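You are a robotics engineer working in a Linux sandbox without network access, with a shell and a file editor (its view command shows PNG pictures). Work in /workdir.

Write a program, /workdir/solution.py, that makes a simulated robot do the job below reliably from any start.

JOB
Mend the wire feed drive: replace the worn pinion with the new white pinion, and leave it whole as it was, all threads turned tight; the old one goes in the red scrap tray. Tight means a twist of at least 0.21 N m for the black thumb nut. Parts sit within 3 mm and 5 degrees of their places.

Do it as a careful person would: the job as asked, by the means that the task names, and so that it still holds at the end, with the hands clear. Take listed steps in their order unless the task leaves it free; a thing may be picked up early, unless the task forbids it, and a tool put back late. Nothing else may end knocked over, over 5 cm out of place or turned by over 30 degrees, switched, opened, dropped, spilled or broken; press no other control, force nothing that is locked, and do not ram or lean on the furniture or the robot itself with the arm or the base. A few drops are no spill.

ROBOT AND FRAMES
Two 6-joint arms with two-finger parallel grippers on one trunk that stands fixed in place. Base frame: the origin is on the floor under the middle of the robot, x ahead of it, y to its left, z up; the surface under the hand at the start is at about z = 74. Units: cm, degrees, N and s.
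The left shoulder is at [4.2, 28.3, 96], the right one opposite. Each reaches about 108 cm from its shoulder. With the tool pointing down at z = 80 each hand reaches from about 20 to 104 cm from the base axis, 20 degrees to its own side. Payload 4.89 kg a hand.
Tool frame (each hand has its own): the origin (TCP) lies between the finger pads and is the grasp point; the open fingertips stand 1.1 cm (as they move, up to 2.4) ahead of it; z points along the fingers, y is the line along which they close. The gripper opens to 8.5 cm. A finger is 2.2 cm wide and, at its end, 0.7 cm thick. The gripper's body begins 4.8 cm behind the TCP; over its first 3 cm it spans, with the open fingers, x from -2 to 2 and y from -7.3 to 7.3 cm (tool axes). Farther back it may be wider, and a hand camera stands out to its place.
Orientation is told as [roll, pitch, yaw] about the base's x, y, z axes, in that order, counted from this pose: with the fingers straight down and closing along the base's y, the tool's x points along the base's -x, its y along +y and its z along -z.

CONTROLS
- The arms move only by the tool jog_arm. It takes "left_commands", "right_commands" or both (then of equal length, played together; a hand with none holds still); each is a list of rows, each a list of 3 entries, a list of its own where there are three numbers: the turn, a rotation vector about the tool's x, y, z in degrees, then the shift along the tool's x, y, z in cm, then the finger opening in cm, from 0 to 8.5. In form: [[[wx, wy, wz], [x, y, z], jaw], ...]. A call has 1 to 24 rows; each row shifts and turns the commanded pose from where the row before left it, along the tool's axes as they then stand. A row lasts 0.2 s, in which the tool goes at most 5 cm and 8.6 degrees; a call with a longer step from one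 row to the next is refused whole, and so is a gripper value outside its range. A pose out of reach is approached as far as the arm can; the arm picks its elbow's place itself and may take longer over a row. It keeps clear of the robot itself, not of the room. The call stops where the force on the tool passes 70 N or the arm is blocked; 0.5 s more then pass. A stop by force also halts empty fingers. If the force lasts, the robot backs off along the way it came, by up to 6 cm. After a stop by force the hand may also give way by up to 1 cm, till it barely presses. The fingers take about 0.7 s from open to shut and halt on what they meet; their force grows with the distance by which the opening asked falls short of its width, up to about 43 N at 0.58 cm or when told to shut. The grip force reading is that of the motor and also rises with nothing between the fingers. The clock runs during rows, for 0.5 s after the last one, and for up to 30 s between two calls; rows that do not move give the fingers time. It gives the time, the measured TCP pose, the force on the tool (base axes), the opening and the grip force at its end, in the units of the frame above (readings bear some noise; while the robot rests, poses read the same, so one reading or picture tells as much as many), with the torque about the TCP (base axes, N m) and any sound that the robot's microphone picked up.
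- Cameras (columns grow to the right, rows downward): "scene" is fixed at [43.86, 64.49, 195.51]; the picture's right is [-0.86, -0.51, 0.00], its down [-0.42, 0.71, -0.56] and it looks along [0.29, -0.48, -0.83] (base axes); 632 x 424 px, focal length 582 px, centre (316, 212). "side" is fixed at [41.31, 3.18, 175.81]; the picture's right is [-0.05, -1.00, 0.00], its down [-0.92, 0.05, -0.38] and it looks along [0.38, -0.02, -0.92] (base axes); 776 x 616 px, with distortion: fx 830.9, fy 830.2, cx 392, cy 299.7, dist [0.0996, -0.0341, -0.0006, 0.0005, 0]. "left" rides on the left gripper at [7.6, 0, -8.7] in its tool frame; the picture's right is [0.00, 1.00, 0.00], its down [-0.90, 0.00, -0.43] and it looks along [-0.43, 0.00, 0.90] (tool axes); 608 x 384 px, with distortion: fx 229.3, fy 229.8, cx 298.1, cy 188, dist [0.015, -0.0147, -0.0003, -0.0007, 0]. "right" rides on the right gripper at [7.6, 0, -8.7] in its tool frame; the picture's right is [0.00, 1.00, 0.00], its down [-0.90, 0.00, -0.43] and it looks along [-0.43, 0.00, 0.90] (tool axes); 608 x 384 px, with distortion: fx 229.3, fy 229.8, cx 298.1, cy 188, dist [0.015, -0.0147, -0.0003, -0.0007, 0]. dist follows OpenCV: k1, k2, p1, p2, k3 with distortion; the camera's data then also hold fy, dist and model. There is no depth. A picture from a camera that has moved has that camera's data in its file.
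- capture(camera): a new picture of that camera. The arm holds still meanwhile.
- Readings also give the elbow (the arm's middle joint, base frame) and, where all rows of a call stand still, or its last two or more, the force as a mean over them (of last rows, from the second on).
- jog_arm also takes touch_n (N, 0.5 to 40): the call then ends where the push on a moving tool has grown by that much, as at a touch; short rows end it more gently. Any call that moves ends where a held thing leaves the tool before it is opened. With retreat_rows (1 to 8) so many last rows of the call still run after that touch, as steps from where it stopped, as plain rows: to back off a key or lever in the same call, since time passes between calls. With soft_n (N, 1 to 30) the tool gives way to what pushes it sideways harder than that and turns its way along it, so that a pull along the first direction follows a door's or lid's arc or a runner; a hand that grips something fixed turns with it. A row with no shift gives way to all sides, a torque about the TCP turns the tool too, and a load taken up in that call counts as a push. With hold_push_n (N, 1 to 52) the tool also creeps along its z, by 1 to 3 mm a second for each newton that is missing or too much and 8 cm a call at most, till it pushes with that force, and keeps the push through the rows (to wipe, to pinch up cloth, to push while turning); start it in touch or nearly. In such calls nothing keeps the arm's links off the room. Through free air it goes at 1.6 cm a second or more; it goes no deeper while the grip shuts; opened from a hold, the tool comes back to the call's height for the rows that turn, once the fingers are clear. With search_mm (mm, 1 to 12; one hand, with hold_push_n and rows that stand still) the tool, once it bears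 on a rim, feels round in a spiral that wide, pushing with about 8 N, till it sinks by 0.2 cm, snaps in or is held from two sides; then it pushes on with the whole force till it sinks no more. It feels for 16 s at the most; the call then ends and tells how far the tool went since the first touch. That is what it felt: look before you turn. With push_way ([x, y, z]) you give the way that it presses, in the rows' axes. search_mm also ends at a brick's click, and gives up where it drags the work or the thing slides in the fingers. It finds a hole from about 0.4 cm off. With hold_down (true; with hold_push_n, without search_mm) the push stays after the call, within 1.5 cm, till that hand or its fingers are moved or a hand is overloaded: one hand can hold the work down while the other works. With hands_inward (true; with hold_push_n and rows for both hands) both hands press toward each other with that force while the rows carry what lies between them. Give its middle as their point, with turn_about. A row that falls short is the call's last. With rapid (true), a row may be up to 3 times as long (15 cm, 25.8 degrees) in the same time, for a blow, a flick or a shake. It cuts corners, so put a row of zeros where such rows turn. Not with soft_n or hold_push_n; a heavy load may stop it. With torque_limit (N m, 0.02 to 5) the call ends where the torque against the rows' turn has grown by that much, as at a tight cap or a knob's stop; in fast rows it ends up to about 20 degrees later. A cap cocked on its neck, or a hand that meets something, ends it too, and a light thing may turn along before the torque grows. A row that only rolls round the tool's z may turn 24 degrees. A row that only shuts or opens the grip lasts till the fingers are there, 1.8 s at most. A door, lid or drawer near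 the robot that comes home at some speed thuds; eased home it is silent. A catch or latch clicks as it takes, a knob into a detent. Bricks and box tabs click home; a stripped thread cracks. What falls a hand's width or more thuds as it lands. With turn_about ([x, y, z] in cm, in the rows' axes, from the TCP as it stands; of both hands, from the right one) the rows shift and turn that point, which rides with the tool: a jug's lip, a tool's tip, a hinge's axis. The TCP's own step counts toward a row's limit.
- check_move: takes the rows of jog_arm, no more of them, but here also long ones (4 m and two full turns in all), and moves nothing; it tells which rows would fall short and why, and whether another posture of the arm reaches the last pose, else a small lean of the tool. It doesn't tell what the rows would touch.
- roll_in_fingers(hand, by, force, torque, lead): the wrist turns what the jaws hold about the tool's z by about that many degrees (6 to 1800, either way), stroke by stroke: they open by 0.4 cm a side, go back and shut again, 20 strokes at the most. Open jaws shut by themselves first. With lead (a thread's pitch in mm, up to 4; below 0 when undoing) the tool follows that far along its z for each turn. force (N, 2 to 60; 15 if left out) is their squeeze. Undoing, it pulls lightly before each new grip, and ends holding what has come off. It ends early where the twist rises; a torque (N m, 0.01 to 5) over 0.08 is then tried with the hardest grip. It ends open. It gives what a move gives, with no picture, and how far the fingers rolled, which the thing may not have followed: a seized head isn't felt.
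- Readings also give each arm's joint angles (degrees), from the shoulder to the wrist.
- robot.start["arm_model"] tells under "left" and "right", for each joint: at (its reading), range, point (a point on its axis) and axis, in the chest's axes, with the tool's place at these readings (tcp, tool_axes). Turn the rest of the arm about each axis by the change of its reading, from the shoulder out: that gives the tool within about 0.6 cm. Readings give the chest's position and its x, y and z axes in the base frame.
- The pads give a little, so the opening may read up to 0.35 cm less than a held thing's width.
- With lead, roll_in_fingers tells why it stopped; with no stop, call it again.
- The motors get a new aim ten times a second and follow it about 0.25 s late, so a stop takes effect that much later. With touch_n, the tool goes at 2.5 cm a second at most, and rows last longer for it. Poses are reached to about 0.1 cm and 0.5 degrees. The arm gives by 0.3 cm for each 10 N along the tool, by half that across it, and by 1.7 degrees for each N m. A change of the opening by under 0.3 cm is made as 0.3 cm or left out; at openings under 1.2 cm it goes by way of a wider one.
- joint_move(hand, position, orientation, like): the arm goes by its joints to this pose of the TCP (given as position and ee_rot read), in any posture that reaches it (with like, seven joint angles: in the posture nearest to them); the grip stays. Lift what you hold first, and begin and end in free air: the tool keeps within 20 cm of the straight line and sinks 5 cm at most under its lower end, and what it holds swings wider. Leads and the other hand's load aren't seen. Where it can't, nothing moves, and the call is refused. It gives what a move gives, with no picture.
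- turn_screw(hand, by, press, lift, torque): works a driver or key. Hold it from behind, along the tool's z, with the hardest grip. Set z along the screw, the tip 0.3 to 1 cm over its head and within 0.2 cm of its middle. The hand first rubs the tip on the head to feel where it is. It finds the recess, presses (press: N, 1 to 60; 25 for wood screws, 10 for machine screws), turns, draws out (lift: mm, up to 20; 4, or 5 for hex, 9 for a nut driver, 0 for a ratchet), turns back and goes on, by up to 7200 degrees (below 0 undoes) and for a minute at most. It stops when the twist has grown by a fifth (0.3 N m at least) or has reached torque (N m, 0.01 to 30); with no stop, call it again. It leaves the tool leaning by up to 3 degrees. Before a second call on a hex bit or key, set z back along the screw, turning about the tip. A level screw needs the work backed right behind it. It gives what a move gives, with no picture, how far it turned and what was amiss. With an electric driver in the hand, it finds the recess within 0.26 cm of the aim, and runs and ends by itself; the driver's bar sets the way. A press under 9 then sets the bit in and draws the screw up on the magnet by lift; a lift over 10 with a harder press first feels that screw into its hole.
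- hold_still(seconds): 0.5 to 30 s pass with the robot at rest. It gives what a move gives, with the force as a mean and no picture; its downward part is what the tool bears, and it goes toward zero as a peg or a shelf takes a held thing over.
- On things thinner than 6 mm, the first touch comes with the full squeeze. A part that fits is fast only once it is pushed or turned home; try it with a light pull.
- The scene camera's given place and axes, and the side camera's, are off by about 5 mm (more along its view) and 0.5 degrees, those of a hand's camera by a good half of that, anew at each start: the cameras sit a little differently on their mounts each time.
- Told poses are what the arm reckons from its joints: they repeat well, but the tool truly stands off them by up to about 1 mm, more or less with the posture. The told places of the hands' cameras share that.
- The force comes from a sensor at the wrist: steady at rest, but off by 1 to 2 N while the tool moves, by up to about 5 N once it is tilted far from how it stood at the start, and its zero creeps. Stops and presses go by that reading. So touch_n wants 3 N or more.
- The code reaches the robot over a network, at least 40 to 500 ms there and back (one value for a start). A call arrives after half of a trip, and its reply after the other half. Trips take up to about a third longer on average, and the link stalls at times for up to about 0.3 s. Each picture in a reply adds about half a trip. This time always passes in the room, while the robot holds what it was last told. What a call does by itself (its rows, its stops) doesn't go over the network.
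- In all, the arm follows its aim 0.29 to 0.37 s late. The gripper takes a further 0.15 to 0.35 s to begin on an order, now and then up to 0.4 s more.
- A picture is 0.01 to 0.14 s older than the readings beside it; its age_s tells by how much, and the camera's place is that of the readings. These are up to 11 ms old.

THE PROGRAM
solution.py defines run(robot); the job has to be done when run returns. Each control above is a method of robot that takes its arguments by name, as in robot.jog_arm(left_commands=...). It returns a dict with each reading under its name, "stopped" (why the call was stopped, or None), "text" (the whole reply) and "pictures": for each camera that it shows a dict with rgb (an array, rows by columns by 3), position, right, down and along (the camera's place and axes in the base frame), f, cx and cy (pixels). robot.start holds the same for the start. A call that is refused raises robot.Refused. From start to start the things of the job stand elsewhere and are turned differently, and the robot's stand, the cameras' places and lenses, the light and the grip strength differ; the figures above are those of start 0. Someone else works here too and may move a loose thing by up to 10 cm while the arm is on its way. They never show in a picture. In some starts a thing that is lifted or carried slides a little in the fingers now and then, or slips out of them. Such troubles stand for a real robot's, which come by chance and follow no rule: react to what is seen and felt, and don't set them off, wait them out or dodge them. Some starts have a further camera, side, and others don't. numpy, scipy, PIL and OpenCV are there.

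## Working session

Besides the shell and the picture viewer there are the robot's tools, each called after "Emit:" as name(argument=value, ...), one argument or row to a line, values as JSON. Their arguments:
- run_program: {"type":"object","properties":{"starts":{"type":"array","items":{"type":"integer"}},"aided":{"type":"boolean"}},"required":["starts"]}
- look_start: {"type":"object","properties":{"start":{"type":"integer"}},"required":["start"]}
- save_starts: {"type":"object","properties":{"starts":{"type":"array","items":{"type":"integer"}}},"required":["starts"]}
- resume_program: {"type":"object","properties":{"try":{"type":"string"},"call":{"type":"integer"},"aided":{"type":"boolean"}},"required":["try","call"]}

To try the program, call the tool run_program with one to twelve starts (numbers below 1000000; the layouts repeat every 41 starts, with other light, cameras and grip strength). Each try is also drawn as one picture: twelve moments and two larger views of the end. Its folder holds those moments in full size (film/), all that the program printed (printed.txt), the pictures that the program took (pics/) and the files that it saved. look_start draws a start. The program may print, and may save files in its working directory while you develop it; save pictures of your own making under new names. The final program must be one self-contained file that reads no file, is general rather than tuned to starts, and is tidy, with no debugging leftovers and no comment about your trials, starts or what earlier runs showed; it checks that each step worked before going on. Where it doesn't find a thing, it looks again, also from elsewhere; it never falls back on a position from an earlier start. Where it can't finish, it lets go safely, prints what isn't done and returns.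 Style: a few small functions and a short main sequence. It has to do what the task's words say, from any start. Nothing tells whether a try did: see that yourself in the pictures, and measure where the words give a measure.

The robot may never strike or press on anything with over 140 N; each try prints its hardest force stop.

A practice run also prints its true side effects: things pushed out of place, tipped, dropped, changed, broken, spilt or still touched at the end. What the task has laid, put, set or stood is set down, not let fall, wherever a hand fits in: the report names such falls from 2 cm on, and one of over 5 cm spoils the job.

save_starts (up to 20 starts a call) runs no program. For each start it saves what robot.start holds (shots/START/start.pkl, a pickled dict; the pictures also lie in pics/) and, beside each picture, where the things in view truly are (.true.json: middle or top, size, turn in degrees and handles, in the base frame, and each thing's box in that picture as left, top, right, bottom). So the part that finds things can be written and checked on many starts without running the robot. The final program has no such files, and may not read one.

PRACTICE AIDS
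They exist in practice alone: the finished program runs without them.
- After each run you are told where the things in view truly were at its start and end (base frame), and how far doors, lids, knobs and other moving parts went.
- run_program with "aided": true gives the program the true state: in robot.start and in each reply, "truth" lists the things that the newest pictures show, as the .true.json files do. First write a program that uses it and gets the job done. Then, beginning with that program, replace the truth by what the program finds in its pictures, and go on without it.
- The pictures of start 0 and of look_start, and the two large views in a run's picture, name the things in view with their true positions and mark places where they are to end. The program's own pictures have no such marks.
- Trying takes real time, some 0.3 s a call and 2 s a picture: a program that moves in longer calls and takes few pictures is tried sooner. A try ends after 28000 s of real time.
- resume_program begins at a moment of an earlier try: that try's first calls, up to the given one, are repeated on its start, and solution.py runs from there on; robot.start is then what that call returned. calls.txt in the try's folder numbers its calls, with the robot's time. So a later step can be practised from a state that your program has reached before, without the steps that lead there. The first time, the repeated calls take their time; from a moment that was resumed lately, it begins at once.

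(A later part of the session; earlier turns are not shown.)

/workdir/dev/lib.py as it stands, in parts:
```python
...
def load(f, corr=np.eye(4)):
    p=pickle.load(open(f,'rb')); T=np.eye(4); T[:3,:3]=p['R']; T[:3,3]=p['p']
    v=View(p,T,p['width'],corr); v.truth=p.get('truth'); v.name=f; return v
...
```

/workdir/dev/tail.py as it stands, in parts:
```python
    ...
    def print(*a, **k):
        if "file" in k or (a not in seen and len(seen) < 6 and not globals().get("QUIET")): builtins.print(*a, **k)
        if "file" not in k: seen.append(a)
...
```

```bash
cd /workdir && cat src/e_act.py src/z_job.py; cat dev/hooks.py dev/tail.py
```

```text
# ------------------------------------------------------------------ handling

TRIES = 12
YAW_LIMIT = 135
PLAY = 1.1                      # by which the fingers are wider than a part as they come
LEAD, THREAD = 0.125, 2200      # of the nuts: cm a turn, and degrees from first thread to tight
TIGHT = 0.30                    # N m
WOBBLE = [(0, 0), (0.16, 0), (-0.16, 0), (0, 0.16), (0, -0.16), (0.3, 0), (-0.3, 0)]


def room(bench, part, tool, width):
    """The gap that the open hand has at this pose, up to 1 cm."""
    return min(gap((gripper(width + PLAY), tool), bench.bodies(but=part)), 1.0)


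def proper_grasp(bench, part):
    """The tool's pose for the grip with which the part is put in, if it can be had."""
    usual = yaw_of(bench.drive @ part.seat @ part.grip)
    tools = [part.pose @ pose(yaw=turn) @ part.grip for turn in part.turns]
    if bench.over_seat(part) < 1.5:
        return min(tools, key=lambda tool: abs(yaw_of(tool) - usual))
    merits = [(room(bench, part, tool, part.width) - abs(yaw_of(tool) - usual) / 1000, tool)
              for tool in tools if abs(yaw_of(tool)) <= YAW_LIMIT and tilt_of(part.pose) < 8]
    merit, tool = max(merits, key=lambda pair: pair[0], default=(0, None))
    return tool if merit > 0.05 else None


def any_grasps(part):
    """Ways to take a part however it lies, with the fingers closing across its axis: (tool's pose, width)."""
    up = part.pose[:3, 2]
    if abs(up[2]) < 0.95:
        yaws = np.degrees(np.arctan2(up[1], up[0])) + np.array([0, 180])
    else:
        yaws = yaw_of(part.pose) + np.array(ROUND if len(part.turns) > 2 else (0, 90, 180, 270))
    centre = apply(part.pose, part.shape[0].centre)
    for yaw, pitch in product(yaws, (-30, -15, 0, 15, 30)):
        heading = pose(*centre, yaw=yaw)
        low, high = bounds(part.shape, inv(heading) @ part.pose)
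        lean = np.sin(np.radians(pitch))
        tips = heading @ hand_pose(-1.3 * lean, (low + high)[1] / 2, max(low[2] + 0.2 + 1.1 * abs(lean), -1.0), 0, pitch)
        if (high - low)[1] < 6 and abs(yaw_of(tips)) <= YAW_LIMIT:
            yield tips @ pose(z=-FINGERTIPS), (high - low)[1]


def close_on(arm, bench, part, tool, width):
    """Brings the open fingers down round the part and shuts them."""
    arm.jaw = width + PLAY
    top = bench.table + CLEAR if bench.over_drive(tool, 2) else bounds(*part.body)[1][2] + 1
    arm.travel(tool @ pose(z=-max(top + FINGERTIPS - tool[2, 3], 1)), bench.table + TRAVEL)
    arm.feel(tool, 8)
    if (inv(arm.tool) @ tool)[2, 3] > 0.3:
        raise Trouble(f"the fingers met something over the {part.name}")
    off = (inv(tool) @ arm.tool)[:3, 3]
    arm.hold = inv(tool @ pose(off[0], 0, off[2])) @ part.pose
    arm.grip(0.0)
    if abs(arm.width - width) > 0.35:
        raise Trouble(f"the fingers missed the {part.name}")


def lift(arm, bench, part):
    """Takes charge of the gripped part; on the drive, draws it up by feel."""
    arm.part, arm.least_width, part.fast = part, arm.width - 0.8, False
    if bench.over_drive(part.pose, 2) and arm.feel(raised(arm.tool @ arm.hold, bench.table + CLEAR) @ inv(arm.hold), 30):
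        raise Trouble(f"the {part.name} does not come off")


def carry(arm, bench, goal):
    """Carries the held part to a pose: high over the drive and low elsewhere."""
    start = arm.tool @ arm.hold
    hang = max(T[2, 3] - bounds(arm.part.shape, T)[0][2] for T in (start, goal))
    low, high = bench.table + LOW + hang, bench.table + CLEAR + hang
    line = [pose(*a) @ DOWN @ arm.hold for a in np.linspace(numbers(arm.tool @ DOWN), numbers(goal @ inv(arm.hold) @ DOWN), 40)]
    near = [T for T in line if bench.over_drive(T, 6.5)]
    out, back = [raised(start, low)], [raised(goal, low)]
    if near:
        out = out * (near[0] is not line[0]) + [raised(near[0], low)] * (near[0] is not line[0]) + [raised(near[0], high)]
        back = [raised(near[-1], high)] + [raised(near[-1], low), *back] * (near[-1] is not line[-1])
    arm.move(*[T @ inv(arm.hold) for T in [*out, *back, goal]])


def held_at(arm, place):
    """The held part's pose at a place, turned as the part allows so that the hand stands as usual."""
    return min((place @ pose(yaw=turn) for turn in arm.part.turns),
               key=lambda T: abs(yaw_of(T @ inv(arm.hold)) - yaw_of(arm.part.grip)))


def release(arm):
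    arm.forget_part()
    arm.grip(arm.width + PLAY)
    arm.move(arm.tool @ pose(z=-3))


def set_down(arm, bench, place):
    """Lowers the held part onto a place until it stands there."""
    part = arm.part
    carry(arm, bench, pose(z=3) @ place)
    touched = arm.feel(pose(z=-1) @ place @ inv(arm.hold), 4)
    note("set down", part.name, "height", (arm.tool @ arm.hold - place)[2, 3].round(2))  #DEV
    if not touched or (arm.tool @ arm.hold - place)[2, 3] > 0.9:
        bench.places = [T for T in bench.places if apart(T, place) > 5]
        raise Trouble(f"the {part.name} did not meet the ground where it should")
    release(arm)


def free_place(bench, part, tool, hold, toward):
    """A pose on a bare place near the given one, with room for the part and for a hand that is turned like tool."""
    T = raised(tool @ hold, 0)
    T = pose(*-T[:2, 3], -bounds(part.shape, T)[0][2]) @ T
    others = bench.bodies(but=part)
    for spacing, place in product((5, 3), sorted(bench.places, key=lambda place: apart(place, toward))):
        place = pose(*place[:3, 3]) @ T
        if gap((part.shape, place), others) > spacing and gap((gripper(5), place @ inv(hold)), others) > 1:
            return place
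    raise Trouble("there is no bare place on the table")


def park(arm, bench, toward):
    upright = held_at(arm, bench.drive) if tilt_of(inv(arm.part.grip) @ inv(arm.hold)) < 1 else arm.tool @ arm.hold
    set_down(arm, bench, free_place(bench, arm.part, upright @ inv(arm.hold), arm.hold, toward))


def turn_up(arm, bench, part):
    """Moves a part that lies badly to a bare place, and turns it toward upright as far as one grip allows."""
    find_bare_places(arm, bench)
    plans = []
    for tool, width in any_grasps(part):
        cramped = 200 * max(0, 0.5 - room(bench, part, tool, width))
        for pitch in range(-30, 61, 15):
            after = hand_pose(0, 0, 0, 90 * arm.outward, pitch)
            effort = (tilt_of(tool @ DOWN) + abs(pitch) / 2) / 10 + width
            plans.append((tilt_of(after @ inv(tool) @ part.pose) + cramped + effort, tool, width, after))
    if not plans:
        raise Trouble(f"the {part.name} cannot be gripped as it lies")
    cost, tool, width, after = min(plans, key=lambda plan: plan[0])
    note("turn up", part.name, round(cost), numbers(tool @ DOWN), round(width, 2), numbers(after @ DOWN))  #DEV
    place = free_place(bench, part, after, inv(tool) @ part.pose, part.pose)
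    close_on(arm, bench, part, tool, width)
    lift(arm, bench, part)
    set_down(arm, bench, place)


def fetch(arm, bench, part):
    """Takes a part by its proper grip and tells so; where that cannot be had, puts it more handily instead."""
    tool = proper_grasp(bench, part)
    if tool is None:
        turn_up(arm, bench, part)
        return False
    close_on(arm, bench, part, tool, part.width)
    lift(arm, bench, part)
    return True


def insert(arm, bench, seat, depth):
    """Threads the held part onto its post and lowers it to within depth of its seat."""
    tool = seat @ inv(arm.hold)
    carry(arm, bench, raised(seat, bench.table + CLEAR))
    for x, y in WOBBLE:
        if x or y:
            arm.move(pose(z=0.7) @ arm.tool, raised(tool @ pose(x, y), arm.tool[2, 3] + 0.7))
        arm.feel(pose(z=-0.8) @ tool @ pose(x, y), 8)
        note("insert", arm.part.name, (x, y), "height", (arm.tool - tool)[2, 3].round(2), arm.sounds[-1])  #DEV
        if (arm.tool - tool)[2, 3] < depth:
            return
    raise Trouble(f"the {arm.part.name} does not go onto its post")


def stroke(arm, bench, nut, yaw, **options):
    """Turns the gripped nut until the hand has this yaw, following it along its thread."""
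    height = (nut.pose - bench.drive @ nut.seat)[2, 3]
    degrees = yaw_of(arm.tool) - yaw
    sink = np.clip(LEAD * degrees / 360, min(height - 1, 0), max(height, 0))
    turned = arm.spin(degrees, sink, **options)
    nut.pose = pose(z=-sink * turned / degrees) @ nut.pose
    return abs(turned)


def take_new_grip(arm, nut, yaw):
    arm.grip(nut.width + PLAY)
    arm.spin(yaw_of(arm.tool) - yaw, (arm.tool - nut.pose @ nut.grip)[2, 3])
    arm.grip(0.0)
    if abs(arm.width - nut.width) > 0.35:
        raise Trouble(f"the fingers missed the {nut.name}")


def unscrew(arm, bench, nut):
    """Turns a nut back, stroke by stroke, until a light pull lifts it."""
    close_on(arm, bench, nut, hand_pose(*(nut.pose @ nut.grip)[:3, 3], -YAW_LIMIT), nut.width)
    nut.fast, turned = False, 0.0
    while turned < 2 * THREAD:
        turned += stroke(arm, bench, nut, YAW_LIMIT)
        if bench.over_seat(nut) > 0.6 and not arm.feel(pose(z=0.7) @ arm.tool, 6):
            note("unscrewed", turned)  #DEV
            arm.hold = inv(nut.grip)
            return lift(arm, bench, nut)
        take_new_grip(arm, nut, -YAW_LIMIT)
    raise Trouble(f"the {nut.name} does not come off its thread")


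def twist_up(arm, zero):
    """Turns on in small steps for as long as the nut may be getting tight. Tells whether it did."""
    curve = []  #DEV
    for step in range(12):
        arm.play([pose(yaw=4), np.eye(4), np.eye(4)])
        curve.append(round(arm.twist - zero, 2)); note("  twist", round(yaw_of(arm.tool)), curve)  #DEV
        if arm.twist - zero > TIGHT:
            return True
        if step > 5 and arm.twist - zero < 0.08:
            break
    return False


def screw_on(arm, bench, nut):
    """Turns the nut that is gripped on its stud until it is tight."""
    turned = 0.0
    while turned < 2 * THREAD:
        arm.grip(nut.width + PLAY)
        zero = arm.twist
        take_new_grip(arm, nut, YAW_LIMIT)
        turned += 20 + stroke(arm, bench, nut, -YAW_LIMIT, per_row=24 if bench.over_seat(nut) > 0.3 else 8, torque_limit=0.2)
        note("stroke", round(turned), arm.stopped[:40], arm.twist, arm.width, arm.tool[2, 3], bench.over_seat(nut))  #DEV
        if arm.stopped and twist_up(arm, zero):
            return
    raise Trouble(f"the {nut.name} does not get tight")


def let_go(arm, bench):
    """Frees the hand: what it holds is set down, if that can be done."""
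    for _ in range(3):
        try:
            if arm.part:
                park(arm, bench, arm.tool)
        except Trouble as trouble:
            print(trouble)
    if arm.part:
        arm.forget_part()
    arm.grip(max(arm.width + PLAY, arm.jaw))
    arm.play(arm.steps([raised(arm.tool, max(arm.tool[2, 3], bench.table + TRAVEL))], 2.0))


def persist(step, arm, bench, *things):
    """Repeats a step until it tells that its aim is reached."""
    for _ in range(TRIES):
        try:
            note("==", step.__name__, [getattr(t, "name", "") for t in things])  #DEV
            if step(arm, bench, *things):
                return
        except Trouble as trouble:
            print(trouble)
            note("TROUBLE", trouble, numbers(inv(bench.drive) @ arm.tool @ DOWN) if bench.drive is not None else "")  #DEV
            let_go(arm, bench)
    raise Trouble(f"gave up after {TRIES} tries")


# ------------------------------------------------------------------- the job

HANDOVER = pose(60, -4)     # both hands reach the table here


def take_off(arm, bench, part):
    """Takes a part off the drive. Done once it is seen standing on the table, well clear."""
    toward = HANDOVER if part.colour == "brown" else bench.drive @ pose(-20, 4)
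    if not part.fast:
        find(arm, bench, part)
        if tilt_of(part.pose) < 8 and not bench.over_drive(part.pose, 7) and apart(part.pose, toward) < 30:
            return True
    find_bare_places(arm, bench)
    if part.colour == "black" and bench.over_seat(part) < 1.1:
        unscrew(arm, bench, part)
    elif not fetch(arm, bench, part):
        return False
    park(arm, bench, toward)
    return False


def put_on(arm, bench, part):
    """Fetches a part and makes it fast. Done once it is seen in its seat."""
    find(arm, bench, part)
    if bench.over_seat(part) < 0.3 and (part.fast or part.colour not in ("black", "blue")):
        return True
    if part.colour == "black" and bench.over_seat(part) < 1.1:
        close_on(arm, bench, part, hand_pose(*(part.pose @ part.grip)[:3, 3], YAW_LIMIT), part.width)
    elif fetch(arm, bench, part):
        arm.sounds.clear()
        insert(arm, bench, held_at(arm, bench.drive @ part.seat), {"black": 1.05, "blue": 0.7}.get(part.colour, 0.8))
        if part.colour == "blue":
            arm.feel(pose(z=-3) @ arm.tool, 25)
            part.fast = any("snap" in sound or "click" in sound for sound in arm.sounds)
            note("cap", arm.sounds, (arm.tool @ arm.hold - bench.drive @ part.seat)[2, 3])  #DEV
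        part.pose = raised(bench.drive @ part.seat, (arm.forget_part().pose)[2, 3])
    else:
        return False
    if part.colour == "black":
        screw_on(arm, bench, part)
        part.fast = True
    let_go(arm, bench)
    return False


def look_at_worn(arm, bench, part):
    """Lets the second hand learn where its camera sits, from the part that the first has set down for it."""
    find(arm, bench, part)
    part.pose = calibrate(arm, views_round(arm, part.pose, (-90, 0, 90)), part.shape, part.pose)
    return True


def scrap(arm, bench, part):
    """Stands a part in the tray. Done once it is seen there."""
    find_tray(arm, bench)
    find(arm, bench, part)
    if bench.over_tray(part.pose):
        return True
    if fetch(arm, bench, part):
        set_down(arm, bench, held_at(arm, bench.tray @ pose(z=TRAY_FLOOR)))
    return False


def stand_by(arm, bench):
    """Takes the hand out of the other's way."""
    arm.travel(hand_pose(52, 45 * arm.outward, bench.table + 33), bench.table + TRAVEL + 5)


def run(robot):
    left, right = Arm(robot, "left"), Arm(robot, "right")
    old, new = make_parts()
    bench = Bench([*old, new])
    worn = old[-1]
    watch(robot, bench)  #DEV
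    try:
        stand_by(right, bench)
        persist(find_drive, left, bench)
        for part in old:
            persist(take_off, left, bench, part)
        stand_by(left, bench)
        persist(look_at_worn, right, bench, worn)
        persist(scrap, right, bench, worn)
        stand_by(right, bench)
        for part in [new, *old[-2::-1]]:
            persist(put_on, left, bench, part)
        stand_by(left, bench)
        print("done")
    except Trouble as trouble:
        print("not done:", trouble)
import pickle, time
np.set_printoptions(precision=2, suppress=True, linewidth=200)
_LOG = open("log.txt", "w"); _T = [0.0]; _N = [0]
def note(*a):
    print("%6.1f" % _T[0], *a, file=_LOG, flush=True)
def trace(arm, options):
    r = arm.reply; _T[0] = r["time"]
    note("      .", arm.side[0], numbers(arm.tool @ DOWN), "w", arm.width, "F", r[arm.side + "_force"], "T", arm.twist, options or "", arm.stopped[:60], arm.sounds[-1])
_CAP = {}; RANKS = []
def keep_view(arm, picture):
    _N[0] += 1; p = {k: v for k, v in picture.items() if k != "rgb"}
    p.update(tool=arm.tool, width=arm.width, correction=arm.correction, jpg=cv2.imencode(".png", picture["rgb"])[1], truth=_CAP.get("truth"))
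    b = _CAP.get("bench")
    if b: p.update(drive=b.drive, tray=b.tray, poses={q.name: q.pose for q in b.parts})
    pickle.dump(p, open("v%03d.pkl" % _N[0], "wb")); note("view", _N[0])
def show_ranks(ranks, bench, part):
    ranks.sort(key=lambda r: -r[0]); seen = []
    for score, f, n, c, T, *_ in ranks:
        key = (round(tilt_of(T) / 20), *np.round(T[:2, 3] / 4))
        if key not in seen and len(seen) < 3:
            seen.append(key); note("  guess", part.name, "score %.0f found %.2f n %d colour %.2f tilt %.0f" % (score, f, n, c, tilt_of(T)), numbers(inv(bench.drive) @ T), "of", len(ranks))
    for t in _CAP.get("truth") or []:
        if t["name"].endswith(part.name.split()[-1]) and "tilt" in t:
            note("  guess truth", t["name"], apply(inv(bench.drive), t["centre"]), "yaw", t["yaw"], "tilt", t["tilt"])
def watch(robot, bench):
    _CAP["bench"] = bench; capture = robot.capture
    def wrapped(**k):
        r = capture(**k); _CAP["truth"] = r.get("truth"); 
        if isinstance(_CAP["truth"], dict): _CAP["truth"] = _CAP["truth"].get("things")
        return r
    robot.capture = wrapped




_run = run
def run(robot):
    import traceback, builtins, sys
    global print
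    seen = []
    def print(*a, **k):
        if "file" in k or (a not in seen and len(seen) < 6 and not globals().get("QUIET")): builtins.print(*a, **k)
        if "file" not in k: seen.append(a)
    try: _run(robot)
    except Exception as e:
        note(traceback.format_exc()); builtins.print("CRASH", repr(e)[:150])
```

```bash
cd /workdir; ls runs dev; cat dev/bench1.py dev/lib.py dev/ev.py
```

```text
dev:
base.py
bench1.py
calib.pkl
cases.pkl
cases.py
draw.py
e1.py
e2.py
e3.py
e4.py
e5.py
e6.py
e7.py
e8.py
ev.py
eye.py
fit1.py
fit2.py
hooks.py
last.pkl
lg.sh
lib.py
mont.py
pairs.pkl
pr_of.py
show.py
show2.py
src_v1
src_v2
t1.py
t10.py
t11.py
t12.py
t13.py
t2.py
t3.py
t4.py
t5.py
t6.py
t7.py
t8.py
t9.py
tail.py
tune.py
wide.pkl
x_flip.py
x_upright.py

runs:
003_start0
004_start0
005_start0
006_start0
007_start0
008_start0
009_start0
010_start1
010_start14
010_start2
010_start29
010_start3
010_start33
010_start7
010_start9
011_start0
012_start42
012_start43
012_start44
012_start45
013_start42
013_start43
013_start44
013_start45
014_start17
014_start28
014_start3
014_start9
015_start17
015_start28
015_start3
015_start9
from t8 import *
import t8, lib, time
from multiprocessing import Pool
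cases=pickle.load(open('/workdir/dev/cases.pkl','rb'))
def centre_of(part,T):
    lo,hi=bounds(solids(part.shape),np.eye(4)); return apply(T,(lo+hi)/2)
def one(k):
    run,n,name,pair,t=cases[k]
    b=bench_at(run,n); p=b.named[name]
    views=[lv(run,n-1),lv(run,n)] if pair else [lv(run,n)]
    vis=any(v.shows(np.array([t['centre']]),[]).all() for v in views)
    ranks=[]
    lib.show_ranks=lambda r,*a: ranks.extend(r)
    near=(views[0].tool+views[-1].tool)/2
    t0=time.time(); T=lib.part_in(views,b,p,near); dt=time.time()-t0
    ranks.sort(key=lambda r:-r[0])
    def err(T): return norm(centre_of(p,T)-t['centre']), abs(tilt_of(T)-t['tilt'])
    def good(T):
        e,a=err(T)
        if not pair: return e<2
        return e<0.45 and (a<10 or name=='bearing bar' and a>170)
    res='none' if T is None else 'ok' if good(T) else 'WRONG'
    right=next((r for r in ranks if good(r[4])),None); wrong=next((r for r in ranks if not good(r[4])),None)
    f=lambda r: '-' if r is None else 's%.0f/%.0f f%.2f u%.0f c%.2f-%.2f t%.0f e%.2f'%(r[0],r[6],r[1],r[2],r[3],r[5],tilt_of(r[4]),err(r[4])[0])
    return k,res,vis,dt,f(right),f(wrong),(right[0] if right else None),(wrong[0] if wrong else None),[(good(r[4]),err(r[4])[0],*r) for r in ranks]
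if __name__=='__main__':
    sel=[k for k,c in enumerate(cases) if eval(sys.argv[1],dict(run=c[0],n=c[1],name=c[2],pair=c[3],tilt=c[4]['tilt'],k=k))]
    with Pool(2) as P: R=P.map(one,sel,1)
    pickle.dump(R,open('/workdir/dev/last.pkl','wb'))
    from collections import Counter
    for k,res,vis,dt,a,b,sa,sb,_ in R:
        run,n,name,pair,t=cases[k]
        if vis and (res!='ok' or len(sys.argv)>2 or (pair and sb is not None and sb>0.85*sa)): print(k,run[9:],n,name,'pair' if pair else 'wide','t',t['tilt'],res,'| R',a,'| W',b)
    print(Counter((r[1],bool(cases[r[0]][3])) for r in R if r[2]), 'time mean %.1f max %.1f'%(np.mean([r[3] for r in R]),max(r[3] for r in R)))
import sys,glob,pickle,os,json
os.environ['OMP_NUM_THREADS']='1'; os.environ['OPENBLAS_NUM_THREADS']='1'
sys.path.insert(0,'/workdir/dev')
for _f in sorted(glob.glob('/workdir/src/[0a-y]_*.py')): exec(compile(open(_f).read(),_f,'exec'))
np.set_printoptions(precision=3,suppress=True,linewidth=200)
def load(f, corr=np.eye(4)):
    p=pickle.load(open(f,'rb')); T=np.eye(4); T[:3,:3]=p['R']; T[:3,3]=p['p']
    v=View(p,T,p['width'],corr); v.truth=p.get('truth'); v.name=f; return v
def overlay(v, bodies, crop=None, sc=4, others=(), gain=1, text=''):
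    im=np.clip(v.rgb*gain,0,255).astype(np.uint8)
    x0,y0,x1,y1=crop or (0,0,im.shape[1],im.shape[0])
    im=cv2.resize(im[y0:y1,x0:x1],None,fx=sc,fy=sc,interpolation=cv2.INTER_CUBIC)
    for k,(shape,T) in enumerate(bodies):
        pts=v.outline(shape,T,[b for j,b in enumerate(bodies) if j!=k]+list(others))[0]
        for u in v.project(apply(T,pts)): cv2.circle(im,(int(round((u[0]-x0+.5)*sc-.5)),int(round((u[1]-y0+.5)*sc-.5))),1,(255,0,255),-1)
    cv2.putText(im,text,(3,14),0,.45,(255,255,0))
    return im
def around(v,T,r=40):
    c=np.clip(v.project(apply(T,[[0,0,1]]))[0].astype(int),r,v.size-r); return (c[0]-r,c[1]-r,c[0]+r,c[1]+r)
def tile(ims, cols, out):
    h=max(i.shape[0] for i in ims); w=max(i.shape[1] for i in ims)
    M=np.zeros((-(-len(ims)//cols)*h,cols*w,3),np.uint8)
    for k,i in enumerate(ims): M[(k//cols)*h:(k//cols)*h+i.shape[0],(k%cols)*w:(k%cols)*w+i.shape[1]]=i
    cv2.imwrite(out,M[...,::-1])
def labels(v):
    im=np.full(v.rgb.shape,(255,0,255),np.uint8)
    for k,c in dict(mat=(0,110,0),steel=(128,128,128),black=(0,0,0),white=(255,255,255),red=(255,0,0),brass=(255,220,0),brown=(150,70,0),blue=(0,0,255)).items(): im[v.colours[k]]=c
    return im
VERBOSE=[True]
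def note(*a):
    if VERBOSE[0]: print(*a)
def lv(run,n):
    p=pickle.load(open(f'/workdir/runs/{run}/v{n:03d}.pkl','rb')); p['rgb']=cv2.imdecode(p['jpg'],1)
    v=View(p,p['tool'],p['width'],p['correction']); v.tool=p['tool']; v.name=f'{run}/{n}'; return v

def show_ranks(ranks, bench, part):
    if not VERBOSE[0]: return
    ranks.sort(key=lambda r: -r[0]); seen = []
    for score, f, n, c, T, *_ in ranks:
        key = (round(tilt_of(T) / 20), *np.round(T[:2, 3] / 4))
        if key not in seen and len(seen) < 4:
            seen.append(key); print("  guess", part.name, "score %.0f found %.2f n %d colour %.2f tilt %.0f" % (score, f, n, c, tilt_of(T)), numbers(inv(bench.drive) @ T).round(2), "of", len(ranks))
def bench_at(run,n):
    p=pickle.load(open(f'/workdir/runs/{run}/v{n:03d}.pkl','rb'))
    old,new=make_parts(); b=Bench([*old,new]); b.drive=p['drive']; b.tray=p['tray']
    for q in b.parts: q.pose=p['poses'][q.name]
    b.truth=p['truth']; b.named={q.name:q for q in b.parts}
    return b
RANKS=[]
import sys,re
# compact event log: found lines with the nearest truth
run=sys.argv[1]; t0=float(sys.argv[2]) if len(sys.argv)>2 else 0; t1=float(sys.argv[3]) if len(sys.argv)>3 else 1e9
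import numpy as np
truth=[]; view=0; last=''; best=''; out=[]
for l in open(f'/workdir/runs/{run}/log.txt'):
    m=re.match(r' *([\d.]+) (.*)',l)
    if not m: print(l.rstrip()); continue
    t,r=float(m[1]),m[2]
    if r.startswith('      .'): continue
    if r.startswith('view'): view=int(r.split()[1]); truth=[]; best=''; continue
    if 'guess truth' in r:
        c=np.array(re.search(r'\[(.*)\]',r)[1].split(),float); truth.append((c,r.split('tilt')[1].strip())); continue
    if 'guess' in r:
        if not best: best=re.search(r'score.*?tilt',r)[0][:-4].replace('score ','s').replace('found ','f').replace('colour ','c').replace('n ','n')
        continue
    if not t0<=t<=t1: continue
    if r.startswith('found'):
        c=np.array(re.search(r'\[(.*)\]',r)[1].split(),float)
        s=f"v{view} found {r[6:r.index('[')].strip()} ({c[0]:.1f},{c[1]:.1f},{c[2]:.1f}) tilt {r.split('tilt')[1].strip()} {best}"
        if truth:
            k=min(truth,key=lambda q:np.hypot(*(q[0][:2]-c[:2]))); s+=f" | true ({k[0][0]:.1f},{k[0][1]:.1f},{k[0][2]:.1f}) {k[1]}"
        r=s
    r=re.sub(r' +',' ',r)
    if r.startswith('=='):
        if r==last: continue
        last=r
    if r.startswith('TROUBLE'): r=f'v{view} '+r
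    if r.startswith('set down') and abs(float(r.split()[-1]))<0.15: continue
    if r.startswith(('stroke','  twist',' twist','check')): continue
    if out and out[-1][1][5:40]==r[5:40] and 'TROUBLE' in r: continue
    out.append((t,r))
for t,r in out: print(int(t),r[:150])
```

```bash
cd /workdir && ls runs/015_start28 | grep -v '^v' ; cat runs/015_start28/printed.txt | head -20; grep -n -i "force\|stop" runs/015_start28/calls.txt | head -20; grep -a "      \. " runs/015_start28/log.txt | grep -v "force on the tool changed\|left the tool" | awk -F'F' '{print}' | grep -a -i "the \|blocked" | cut -c1-220 | head
```

```text
calls.txt
film
film.png
log.txt
pics
printed.txt
solution.py
solution.py:648: UserWarning: Gimbal lock detected. Setting third angle to zero since it is not possible to uniquely determine all angles.
  show_ranks(ranks, bench, part)  #DEV
solution.py:1055: UserWarning: Gimbal lock detected. Setting third angle to zero since it is not possible to uniquely determine all angles.
  find(arm, bench, part); return turn_down(arm, bench, part)
solution.py:1058: UserWarning: Gimbal lock detected. Setting third angle to zero since it is not possible to uniquely determine all angles.
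  find(arm, bench, part)
solution.py:1063: UserWarning: Gimbal lock detected. Setting third angle to zero since it is not possible to uniquely determine all angles.
  find(arm, bench, part)
2323.2       . l [67.07 24.62 79.12 -3.9  60.7  86.9 ] w 2.89 F [-0.7, -1.1, 2.1] T -0.14  stopped in row 5 (left hand): the force on the tool passed i 
```

```bash
cd /workdir && python - <<'E'
import pickle
s=pickle.load(open('shots/3/start.pkl','rb')) if __import__('os').path.exists('shots/3/start.pkl') else None
print(s.keys()); print(s['arm_model']); print(s.get('text'))
E
ls shots | tr '\n' ' '; cat dev/e8.py | head -40
```

```text
dict_keys(['stopped', 'text', 'time', 'left_position', 'left_ee_rot', 'left_force', 'left_wrist_torque', 'left_grip_width', 'left_grasp_force', 'left_joint angles', 'left_elbow', 'right_position', 'right_ee_rot', 'right_force', 'right_wrist_torque', 'right_grip_width', 'right_grasp_force', 'right_joint angles', 'right_elbow', 'chest position', 'chest axes', 'pictures', 'arm_model'])
{'left': {'at': [-3.41, 4.54, 0.0, 86.28, 90.79, 89.97, -3.47], 'range': [[-170.0, 170.0], [-95.0, 112.0], [0.0, 0.0], [2.0, 164.0], [-66.0, 273.0], [-170.0, 170.0], [-175.0, 175.0]], 'point': [[6.0, 42.0, 0.0], [6.82, 28.22, 0.0], [6.82, 28.22, 0.0], [9.4, 41.5, 42.37], [48.53, 43.84, 41.81], [49.28, 31.16, 41.81], [59.26, 31.75, 31.8]], 'axis': [[0.0, 0.0, -1.0], [-0.0595, 0.9982, 0.0], [0.0, 0.0, 0.0], [-0.0595, 0.9982, 0.0], [0.0595, -0.9982, 0.0], [0.9982, 0.0595, -0.0006], [0.0005, 0.0005, 1.0]], 'slides': [False, False, False, False, False, False, False], 'tcp': [59.25, 31.74, 17.6], 'tool_axes': [[-1.0, 0.0009, 0.0005], [0.0009, 1.0, -0.0005], [-0.0005, -0.0005, -1.0]]}, 'right': {'at': [9.34, 12.02, 0.0, 80.68, 92.68, 90.02, 9.47], 'range': [[-170.0, 170.0], [-95.0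, 112.0], [0.0, 0.0], [2.0, 164.0], [-66.0, 273.0], [-170.0, 170.0], [-175.0, 175.0]], 'point': [[6.0, -42.0, 0.0], [3.76, -28.38, 0.0], [3.76, -28.38, 0.0], [14.62, -39.87, 41.57], [53.26, -33.52, 39.72], [51.2, -20.99, 39.72], [61.06, -19.37, 29.71]], 'axis': [[0.0, 0.0, 1.0], [-0.1623, 0.9867, 0.0], [0.0, 0.0, 0.0], [-0.1623, 0.9867, 0.0], [0.1623, -0.9867, 0.0], [-0.9867, -0.1623, 0.0004], [-0.0004, -0.0004, -1.0]], 'slides': [False, False, False, False, False, False, False], 'tcp': [61.06, -19.37, 15.51], 'tool_axes': [[-1.0, 0.0022, 0.0004], [0.0022, 1.0, -0.0004], [-0.0004, -0.0004, -1.0]]}}
time: 0.0
left_position: [59.25, 31.73, 113.61]
left_ee_rot: [0.0, 0.0, -0.1]
left_force: [0.0, 0.0, 0.0]
left_wrist_torque: [0.0, 0.0, 0.0]
left_grip_width: 8.52
left_grasp_force: 0.0
left_joint angles: [-3.4, 4.5, 0.0, 86.3, 90.8, 90.0, -3.5]
left_elbow: [9.41, 41.5, 138.41]
right_position: [61.06, -19.38, 111.53]
right_ee_rot: [0.0, 0.0, -0.1]
right_force: [0.0, 0.0, 0.0]
right_wrist_torque: [0.0, 0.0, 0.0]
right_grip_width: 8.52
right_grasp_force: 0.0
right_joint angles: [9.3, 12.0, 0.0, 80.7, 92.7, 90.0, 9.5]
right_elbow: [14.58, -39.9, 137.58]
chest position: [-0.01, -0.01, 96.01]
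chest axes: [[1.0, -0.0002, 0.0], [0.0002, 1.0, 0.0], [0.0, 0.0, 1.0]]
0 1 10 11 12 13 14 15 16 17 18 19 2 20 21 22 23 24 25 26 27 28 29 3 30 31 32 33 34 35 36 37 38 39 4 5 6 7 8 9 C = np.array([77.,10,0])
def truth(a, key, k=0, near=None):
    a.snap('tmp','side'); t=things(a.truth,key); a.snap('tmp'); t+=things(a.truth,key)
    if near is not None: t.sort(key=lambda q: np.hypot(q[0][0]-near[0],q[0][1]-near[1]))
    print('truth',key,t[:1]); return t[0] if t else None
def probe(a, name, xy, yaw, z0, z1, offs, n=8):
    for o in offs:
        a.exact([xy[0]+o[0],xy[1]+o[1],z0], ori(yaw)); p=a.p.copy()
        a.z(z1-0.3, step=0.25, ease=False, touch_n=n); print(name, o, 'from', p, 'to', a.p, 'short %.2f'%(a.p[2]-z1), 'F',a.force, 'w', a.width, a.r.get('heard',''), flush=True)
        if o is not offs[-1]: a.z(z0+0.6, step=1)
def pick(a, xy, z, yaw, jaw):
    a.move([xy[0],xy[1],90], ori(yaw), jaw=jaw); a.exact([xy[0],xy[1],z]); a.grip(0); a.say('grip'); a.z(90, step=2)

def spin(a, deg, dz=0, per=24, **kw):
    n=int(np.ceil(abs(deg)/per))
    return a.jog([[[0,0,deg/n],[0,0,dz/n],a.jaw]]*n, **kw)

def curve(a, step, n, stop):
    out=[]
    for k in range(n):
        a.jog([[[0,0,step],[0,0,0],0]]+[[[0,0,0],[0,0,0],0]]*2)
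        out.append('%.1f:%.2f%s'%(a.r['left_ee_rot'][2], a.torque[2], a.r.get('heard','')))
        if stop(a.torque[2]): break
    print(' '.join(out), 'w', a.width, flush=True)
def run(robot):
    a = Arm(robot, 'left')
    a.exact(C+[0,-3.2,88.0], ori(0)); a.grip(0); a.say('grip')
    curve(a,-3,25,lambda t:False)
    curve(a,3,40,lambda t:t>0.3)
    a.grip(3.8); a.z(92); a.move(C+[0,3.2,92], ori(100)); a.exact(C+[0,3.2,88.0]); a.grip(0)
    curve(a,5,50,lambda t:t>0.1)
    curve(a,2,40,lambda t:t>0.9)
    truth(a,'nut',near=(77,13))
```

```bash
cd /workdir && awk '$1>2290 && $1<2335' runs/015_start28/log.txt | cut -c1-230 | head -50
```

```text
2291.3       . l [58.96 34.01 84.01  0.    0.1  -0.1 ] w 8.53 F [0.5, 0.2, 0.0] T -0.05   
2291.3 view 373
2291.3   guess white pinion score 191 found 0.70 n 254 colour 0.96 tilt 90 [-27.95  24.02   1.43  91.01  90.     0.  ] of 38
2291.3   guess white pinion score 101 found 0.42 n 274 colour 0.80 tilt 90 [ -27.09   22.65    1.42 -148.02   90.      0.  ] of 38
2291.3   guess white pinion score 33 found 0.42 n 120 colour 0.71 tilt 90 [-18.74   8.46   1.42 -35.38  90.     0.  ] of 38
2291.3   guess truth white pinion [-27.99  22.96   1.36] yaw 0.0 tilt 90
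2291.3   guess truth worn pinion [-28.05 -20.04   0.86] yaw -90.0 tilt 0
2291.3 found white pinion [-27.95  24.02   1.43  91.01  90.     0.  ] tilt 90
2296.3       . l [70.97 15.06 99.56  0.   -0.2  -0.1 ] w 8.53 F [0.5, 0.3, 0.3] T -0.05   
2296.3 view 374
2296.3 turn up white pinion 9 [ 59.02  38.12  76.86  -0.   -30.    89.08] 2.84 [ 0.  0.  0. -0. 60. 90.]
2301.0       . l [ 58.95  36.44  79.83   0.   -30.    89.1 ] w 3.93 F [0.3, 0.3, 0.6] T 0.04   
2304.1       . l [ 58.92  38.08  76.96   0.   -30.    89.  ] w 3.93 F [0.1, 0.4, 0.7] T 0.02 {'touch_n': 8}  
2305.5       . l [ 58.92  38.08  76.87   0.   -30.    89.  ] w 2.89 F [0.3, 0.2, 0.5] T 0.04   
2309.8       . l [58.96 46.53 78.05 -0.3  59.9  89.8 ] w 2.89 F [0.4, -0.3, -0.4] T -0.14   
2312.1       . l [58.98 46.53 76.16 -0.2  60.   89.9 ] w 2.89 F [0.4, -0.6, 0.2] T -0.13 {'touch_n': 4} stopped in row 9 (left hand): the force on the tool changed  
2312.1 set down white pinion height 1.14
2312.1 TROUBLE the white pinion did not meet the ground where it should [-27.99  31.49   2.12  -0.2   60.    89.81]
2315.6       . l [59.01 30.48 78.05  0.5  60.3  90.6 ] w 2.89 F [0.0, -0.3, -0.5] T -0.07   
2317.9       . l [59.04 30.57 76.17 -0.4  59.7  89.8 ] w 2.89 F [0.5, -0.6, -0.2] T -0.13 {'touch_n': 4} stopped in row 9 (left hand): the force on the tool changed  
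2317.9 set down white pinion height 1.14
2320.5       . l [67.27 24.35 79.09 -3.   60.4  87.4 ] w 2.89 F [-1.8, -7.7, 31.5] T -0.21   
2321.8       . l [67.1  24.45 79.07 -3.5  60.3  87.4 ] w 2.89 F [-6.5, -13.4, 61.3] T -0.33   
2323.2       . l [67.07 24.62 79.12 -3.9  60.7  86.9 ] w 2.89 F [-0.7, -1.1, 2.1] T -0.14  stopped in row 5 (left hand): the force on the tool passed i 
2325.3       . l [67.12 24.65 79.11 -3.9  60.6  86.9 ] w 3.95 F [0.3, -0.2, -1.0] T -0.12   
2327.3       . l [67.07 24.6  91.33 -3.9  60.6  87.  ] w 3.95 F [0.5, -0.6, -1.4] T -0.15   
2327.3 == up_step ['white pinion']
2331.6       . l [67.16 28.1  84.09  0.    0.    0.  ] w 8.53 F [0.3, -0.2, 0.7] T -0.03   
2331.6 view 375
2333.4       . l [67.1  18.14 84.04  0.    0.    0.  ] w 8.53 F [0.6, 0.1, -0.1] T -0.07   
2333.4 view 376
2333.4   guess white pinion score 105 found 0.43 n 250 colour 0.87 tilt 90 [-19.38   5.09   1.42  88.63  90.     0.  ] of 72
2333.4   guess white pinion score 86 found 0.47 n 255 colour 0.73 tilt 90 [ -12.48    8.45    1.42 -114.65   90.      0.  ] of 72
2333.4   guess white pinion score 74 found 0.38 n 250 colour 0.77 tilt 90 [-18.14  10.48   1.42 -94.27  90.     0.  ] of 72
2333.4   guess truth white pinion [-19.82   4.55   1.36] yaw -91.0 tilt 90
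2333.4   guess truth worn pinion [-28.05 -20.04   0.86] yaw -90.0 tilt 0
2333.4 found white pinion [-19.38   5.09   1.42  88.63  90.     0.  ] tilt 90
```

```bash
cd /workdir && ls shots/28 shots/28/pics; python - <<'E'
import json
t=json.load(open('/workdir/shots/28/pics/000_scene.true.json'))
for q in (t['things'] if isinstance(t,dict) else t): print(q)
E
awk '$1>2250 && $1<2291' runs/015_start28/log.txt | cut -c1-200 | grep -v "      \. " | head -30
```

```text
shots/28:
pics
start.pkl

shots/28/pics:
000_left.json
000_left.png
000_left.true.json
000_right.json
000_right.png
000_right.true.json
000_scene.json
000_scene.png
000_scene.true.json
000_side.json
000_side.png
000_side.true.json
{'name': 'white pinion', 'centre': [81.4, 0.2, 74.9], 'size': [3.0, 3.0, 1.9], 'yaw': -83.0, 'tilt': 0, 'foot_top_z': [74.0, 75.9], 'box': [268, 249, 284, 265]}
{'name': 'brass wire guide', 'centre': [89.9, 15.0, 83.1], 'size': [1.8, 3.5, 2.3], 'yaw': -90.0, 'tilt': 0, 'foot_top_z': [82.0, 84.3], 'box': [343, 266, 354, 286]}
{'name': 'red bearing bar', 'centre': [87.0, 15.0, 84.9], 'size': [10.4, 3.0, 1.0], 'yaw': -90.0, 'tilt': 0, 'foot_top_z': [84.4, 85.4], 'box': [320, 245, 379, 265]}
{'name': 'steel feed roller', 'centre': [87.0, 18.2, 83.1], 'size': [4.0, 3.8, 2.4], 'yaw': -90.0, 'tilt': 0, 'foot_top_z': [81.9, 84.3], 'box': [356, 264, 377, 274]}
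{'name': 'steel feed roller', 'centre': [87.0, 11.8, 83.1], 'size': [4.0, 3.8, 2.4], 'yaw': -90.0, 'tilt': 0, 'foot_top_z': [81.9, 84.3], 'box': [321, 262, 343, 272]}
{'name': 'black thumb nut', 'centre': [87.0, 18.2, 86.2], 'size': [2.8, 2.7, 1.6], 'yaw': -90.0, 'tilt': 0, 'foot_top_z': [85.4, 87.0], 'box': [360, 243, 377, 259]}
{'name': 'black thumb nut', 'centre': [87.0, 11.8, 86.2], 'size': [2.8, 2.7, 1.6], 'yaw': -90.0, 'tilt': 0, 'foot_top_z': [85.4, 87.0], 'box': [324, 241, 340, 257]}
{'name': 'worn pinion', 'centre': [87.0, 15.0, 82.0], 'size': [3.0, 3.0, 1.9], 'yaw': -90.0, 'tilt': 0, 'foot_top_z': [81.1, 83.0], 'box': [341, 263, 357, 272]}
{'name': 'scrap', 'top': [90.0, -17.0, 74.4], 'size': [13.4, 9.4], 'yaw': -90.0}
{'name': 'red scrap tray', 'centre': [90.0, -17.0, 75.5], 'size': [14.0, 10.0, 3.0], 'yaw': -90.0, 'tilt': 0, 'foot_top_z': [74.0, 77.0], 'box': [137, 258, 222, 313]}
2250.8 view 369
2252.6 view 370
2252.6   guess white pinion score 137 found 0.50 n 190 colour 0.93 tilt 180 [ -25.93   14.02    1.9  -180.      0.    179.91] of 6
2252.6   guess white pinion score 31 found 0.34 n 185 colour 0.63 tilt 180 [ -12.21    9.72    1.9  -180.      0.    179.91] of 6
2252.6   guess white pinion score 27 found 0.32 n 168 colour 0.63 tilt 180 [ -18.53   11.6     1.9  -180.      0.    179.91] of 6
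2252.6   guess truth white pinion [-26.    13.96   0.86] yaw -15.0 tilt 180
2252.6   guess truth worn pinion [-28.05 -20.04   0.86] yaw -90.0 tilt 0
2252.6 found white pinion [ -25.93   14.02    1.9  -180.      0.    179.91] tilt 180
2255.7 view 371
2255.7 turn up white pinion 99 [ 61.07  28.53  76.85   0.   -30.    90.  ] 2.84 [ 0.  0.  0. -0. 60. 90.]
2272.5 set down white pinion height 1.21
2272.5 TROUBLE the white pinion did not meet the ground where it should [-19.99   6.95   3.14  -0.3   60.1   89.61]
2279.5 set down white pinion height 0.2
2285.2 == up_step ['white pinion']
2289.5 view 372
```

View /workdir/shots/28/pics/000_scene.png

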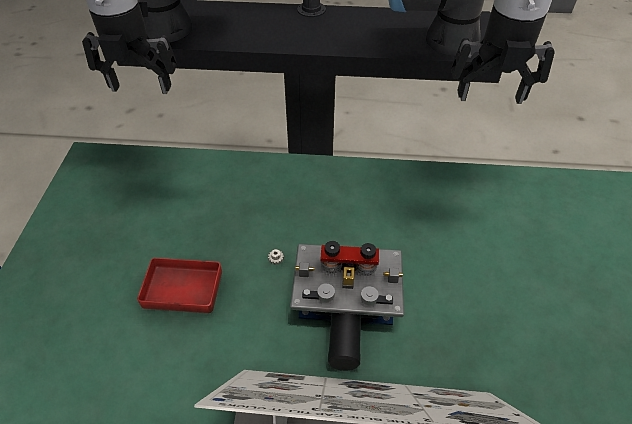

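```bash
cd /workdir && cp -r src dev/src_v3 && grep -rah "in reach\|fall short" runs/*/log.txt runs/*/printed.txt | cut -c1-400 | sort | uniq -c | sort -rn | head -12; cat dev/x_flip.py | head -70
```

```text
      2   29.1 check {'stopped': None, 'text': 'every row is in reach', 'every row is in reach': '', 'truth': [{'name': 'white pinion', 'centre': [81.4, 0.2, 74.9], 'size': [3.0, 3.0, 1.9], 'yaw': -83.0, 'tilt': 0, 'foot_top_z': [74.0, 75.9]}, {'name': 'brass wire guide', 'centre': [89.9, 15.0, 83.1], 'size': [1.8, 3.5, 2.3], 'yaw': -90.0, 'tilt': 0, 'foot_top_z': [82.0, 84.3]}, {'name': 'red bearing bar'
      1   33.2 check {'stopped': None, 'text': 'left hand would fall short: row 2 (row 2: the arm would meet the other arm; short by 23.9 cm and 0.0 degrees; no clear posture reaches the last pose from here)', 'left hand would fall short': 'row 2 (row 2: the arm would meet the other arm; short by 23.9 cm and 0.0 degrees; no clear posture reaches the last pose from here)', 'truth': [{'name': 'white pinion'
      1   33.2 check {'stopped': None, 'text': 'every row is in reach', 'every row is in reach': '', 'truth': [{'name': 'white pinion', 'centre': [62.1, 35.7, 74.9], 'size': [3.0, 3.0, 1.9], 'yaw': -162.0, 'tilt': 0, 'foot_top_z': [74.0, 75.9]}, {'name': 'brass wire guide', 'centre': [69.9, 10.0, 83.1], 'size': [1.8, 3.5, 2.3], 'yaw': -90.0, 'tilt': 0, 'foot_top_z': [82.0, 84.3]}, {'name': 'red bearing ba
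      1   31.9 check {'stopped': None, 'text': 'left hand would fall short: row 2 (row 2: the arm would meet the other arm; short by 28.4 cm and 0.0 degrees; no clear posture reaches the last pose from here)', 'left hand would fall short': 'row 2 (row 2: the arm would meet the other arm; short by 28.4 cm and 0.0 degrees; no clear posture reaches the last pose from here)', 'truth': [{'name': 'white pinion'
      1   31.9 check {'stopped': None, 'text': 'every row is in reach', 'every row is in reach': '', 'truth': [{'name': 'white pinion', 'centre': [71.1, -1.4, 74.9], 'size': [3.0, 3.0, 1.9], 'yaw': 168.0, 'tilt': 0, 'foot_top_z': [74.0, 75.9]}, {'name': 'brass wire guide', 'centre': [84.8, 0.0, 83.1], 'size': [1.8, 3.5, 2.3], 'yaw': -90.0, 'tilt': 0, 'foot_top_z': [82.0, 84.3]}, {'name': 'red bearing bar'
      1   29.3 check {'stopped': None, 'text': 'left hand would fall short: row 2 (row 2: joint 3 at its end (1 is at the shoulder); short by 13.8 cm and 0.0 degrees; no clear posture reaches the last pose from here)', 'left hand would fall short': 'row 2 (row 2: joint 3 at its end (1 is at the shoulder); short by 13.8 cm and 0.0 degrees; no clear posture reaches the last pose from here)', 'truth': [{'nam
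      1   29.3 check {'stopped': None, 'text': 'every row is in reach', 'every row is in reach': '', 'truth': [{'name': 'white pinion', 'centre': [71.7, 21.6, 74.9], 'size': [3.0, 3.0, 1.9], 'yaw': 146.0, 'tilt': 0, 'foot_top_z': [74.0, 75.9]}, {'name': 'brass wire guide', 'centre': [79.9, 5.0, 83.1], 'size': [1.8, 3.5, 2.3], 'yaw': -90.0, 'tilt': 0, 'foot_top_z': [82.0, 84.3]}, {'name': 'red bearing bar'


import random
_lying = lying_poses
def truth_of(part):
    return [t for t in _CAP.get("truth") or [] if t["name"].endswith(part.name.split()[-1]) and "tilt" in t
            and (not part.name.endswith("pinion") or t["name"] == part.name)]
def lying_poses(part):
    ts = truth_of(part)
    if len(ts) > 1 and part.pose is not None:
        ts = [min(ts, key=lambda t: norm(np.array(t["centre"][:2]) - part.pose[:2, 3]))]
    want = ts[0]["tilt"] if ts else 0
    poses = list(_lying(part)); off = min(abs(tilt_of(T) - want) for T in poses)
    return (T for T in poses if abs(tilt_of(T) - want) < off + 1)

def turn_down(arm, bench, part):
    find_bare_places(arm, bench)
    plans = []
    for tool, width in any_grasps(part):
        cramped = 200 * max(0, 0.5 - room(bench, part, tool, width))
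        for pitch in range(-30, 61, 15):
            after = hand_pose(0, 0, 0, 90 * arm.outward, pitch)
            plans.append((-tilt_of(after @ inv(tool) @ part.pose) + cramped + random.random(), tool, width, after))
    cost, tool, width, after = min(plans, key=lambda plan: plan[0])
    note("turn down", part.name, round(cost), numbers(tool @ DOWN), round(width, 2), numbers(after @ DOWN))
    place = free_place(bench, part, after, inv(tool) @ part.pose, part.pose)
    close_on(arm, bench, part, tool, width)
    lift(arm, bench, part)
    set_down(arm, bench, place)
    return True

def down_step(arm, bench, part):
    find(arm, bench, part); return turn_down(arm, bench, part)

def up_step(arm, bench, part):
    find(arm, bench, part)
    if proper_grasp(bench, part) is not None and not bench.over_drive(part.pose, 7): return True
    if fetch(arm, bench, part): park(arm, bench, bench.drive @ pose(-20, 4))

def drop_step(arm, bench, part):
    find(arm, bench, part)
    if not fetch(arm, bench, part): return False
    x, y = random.uniform(-7, 0), random.uniform(-6, 6)
    T = held_at(arm, bench.drive @ pose(x, y, CLEAR))
    carry(arm, bench, T)
    arm.move(T @ pose(roll=random.uniform(-12, 12), pitch=random.uniform(-12, 12)) @ inv(arm.hold))
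    note("DROP", part.name, x, y)
    arm.forget_part(); arm.grip(arm.width + PLAY); let_go(arm, bench)
    return True

def run(robot):
    global TRIES
    left, right = Arm(robot, "left"), Arm(robot, "right")
    old, new = make_parts()
    bench = Bench([*old, new]); watch(robot, bench)
    random.seed(int(robot.start["left_position"][0] * 100) + int(robot.start["pictures"]["left"]["rgb"].sum() % 1000))
    stand_by(right, bench)
    persist(find_drive, left, bench)
    note("check", robot.check_move(left_commands=[[[0, 0, 0], [0, 0, -2], 3]]))
    note("check", robot.check_move(left_commands=[[[0, 0, 0], [0, 0, -2], 3], [[0, 0, 0], [60, 60, -2], 3]]))
    for part in old:
        persist(take_off, left, bench, part)
    TRIES = 5
    for part in [old[5], old[6], old[0], old[3], new]:
        for step in (down_step, down_step, up_step):
            try: persist(step, left, bench, part)
            except Trouble as t: note("GAVE UP", t)
    for part in [old[5], old[6], old[1], old[4], new, old[2]]:
        for step in (drop_step, up_step):
            try: persist(step, left, bench, part)
```

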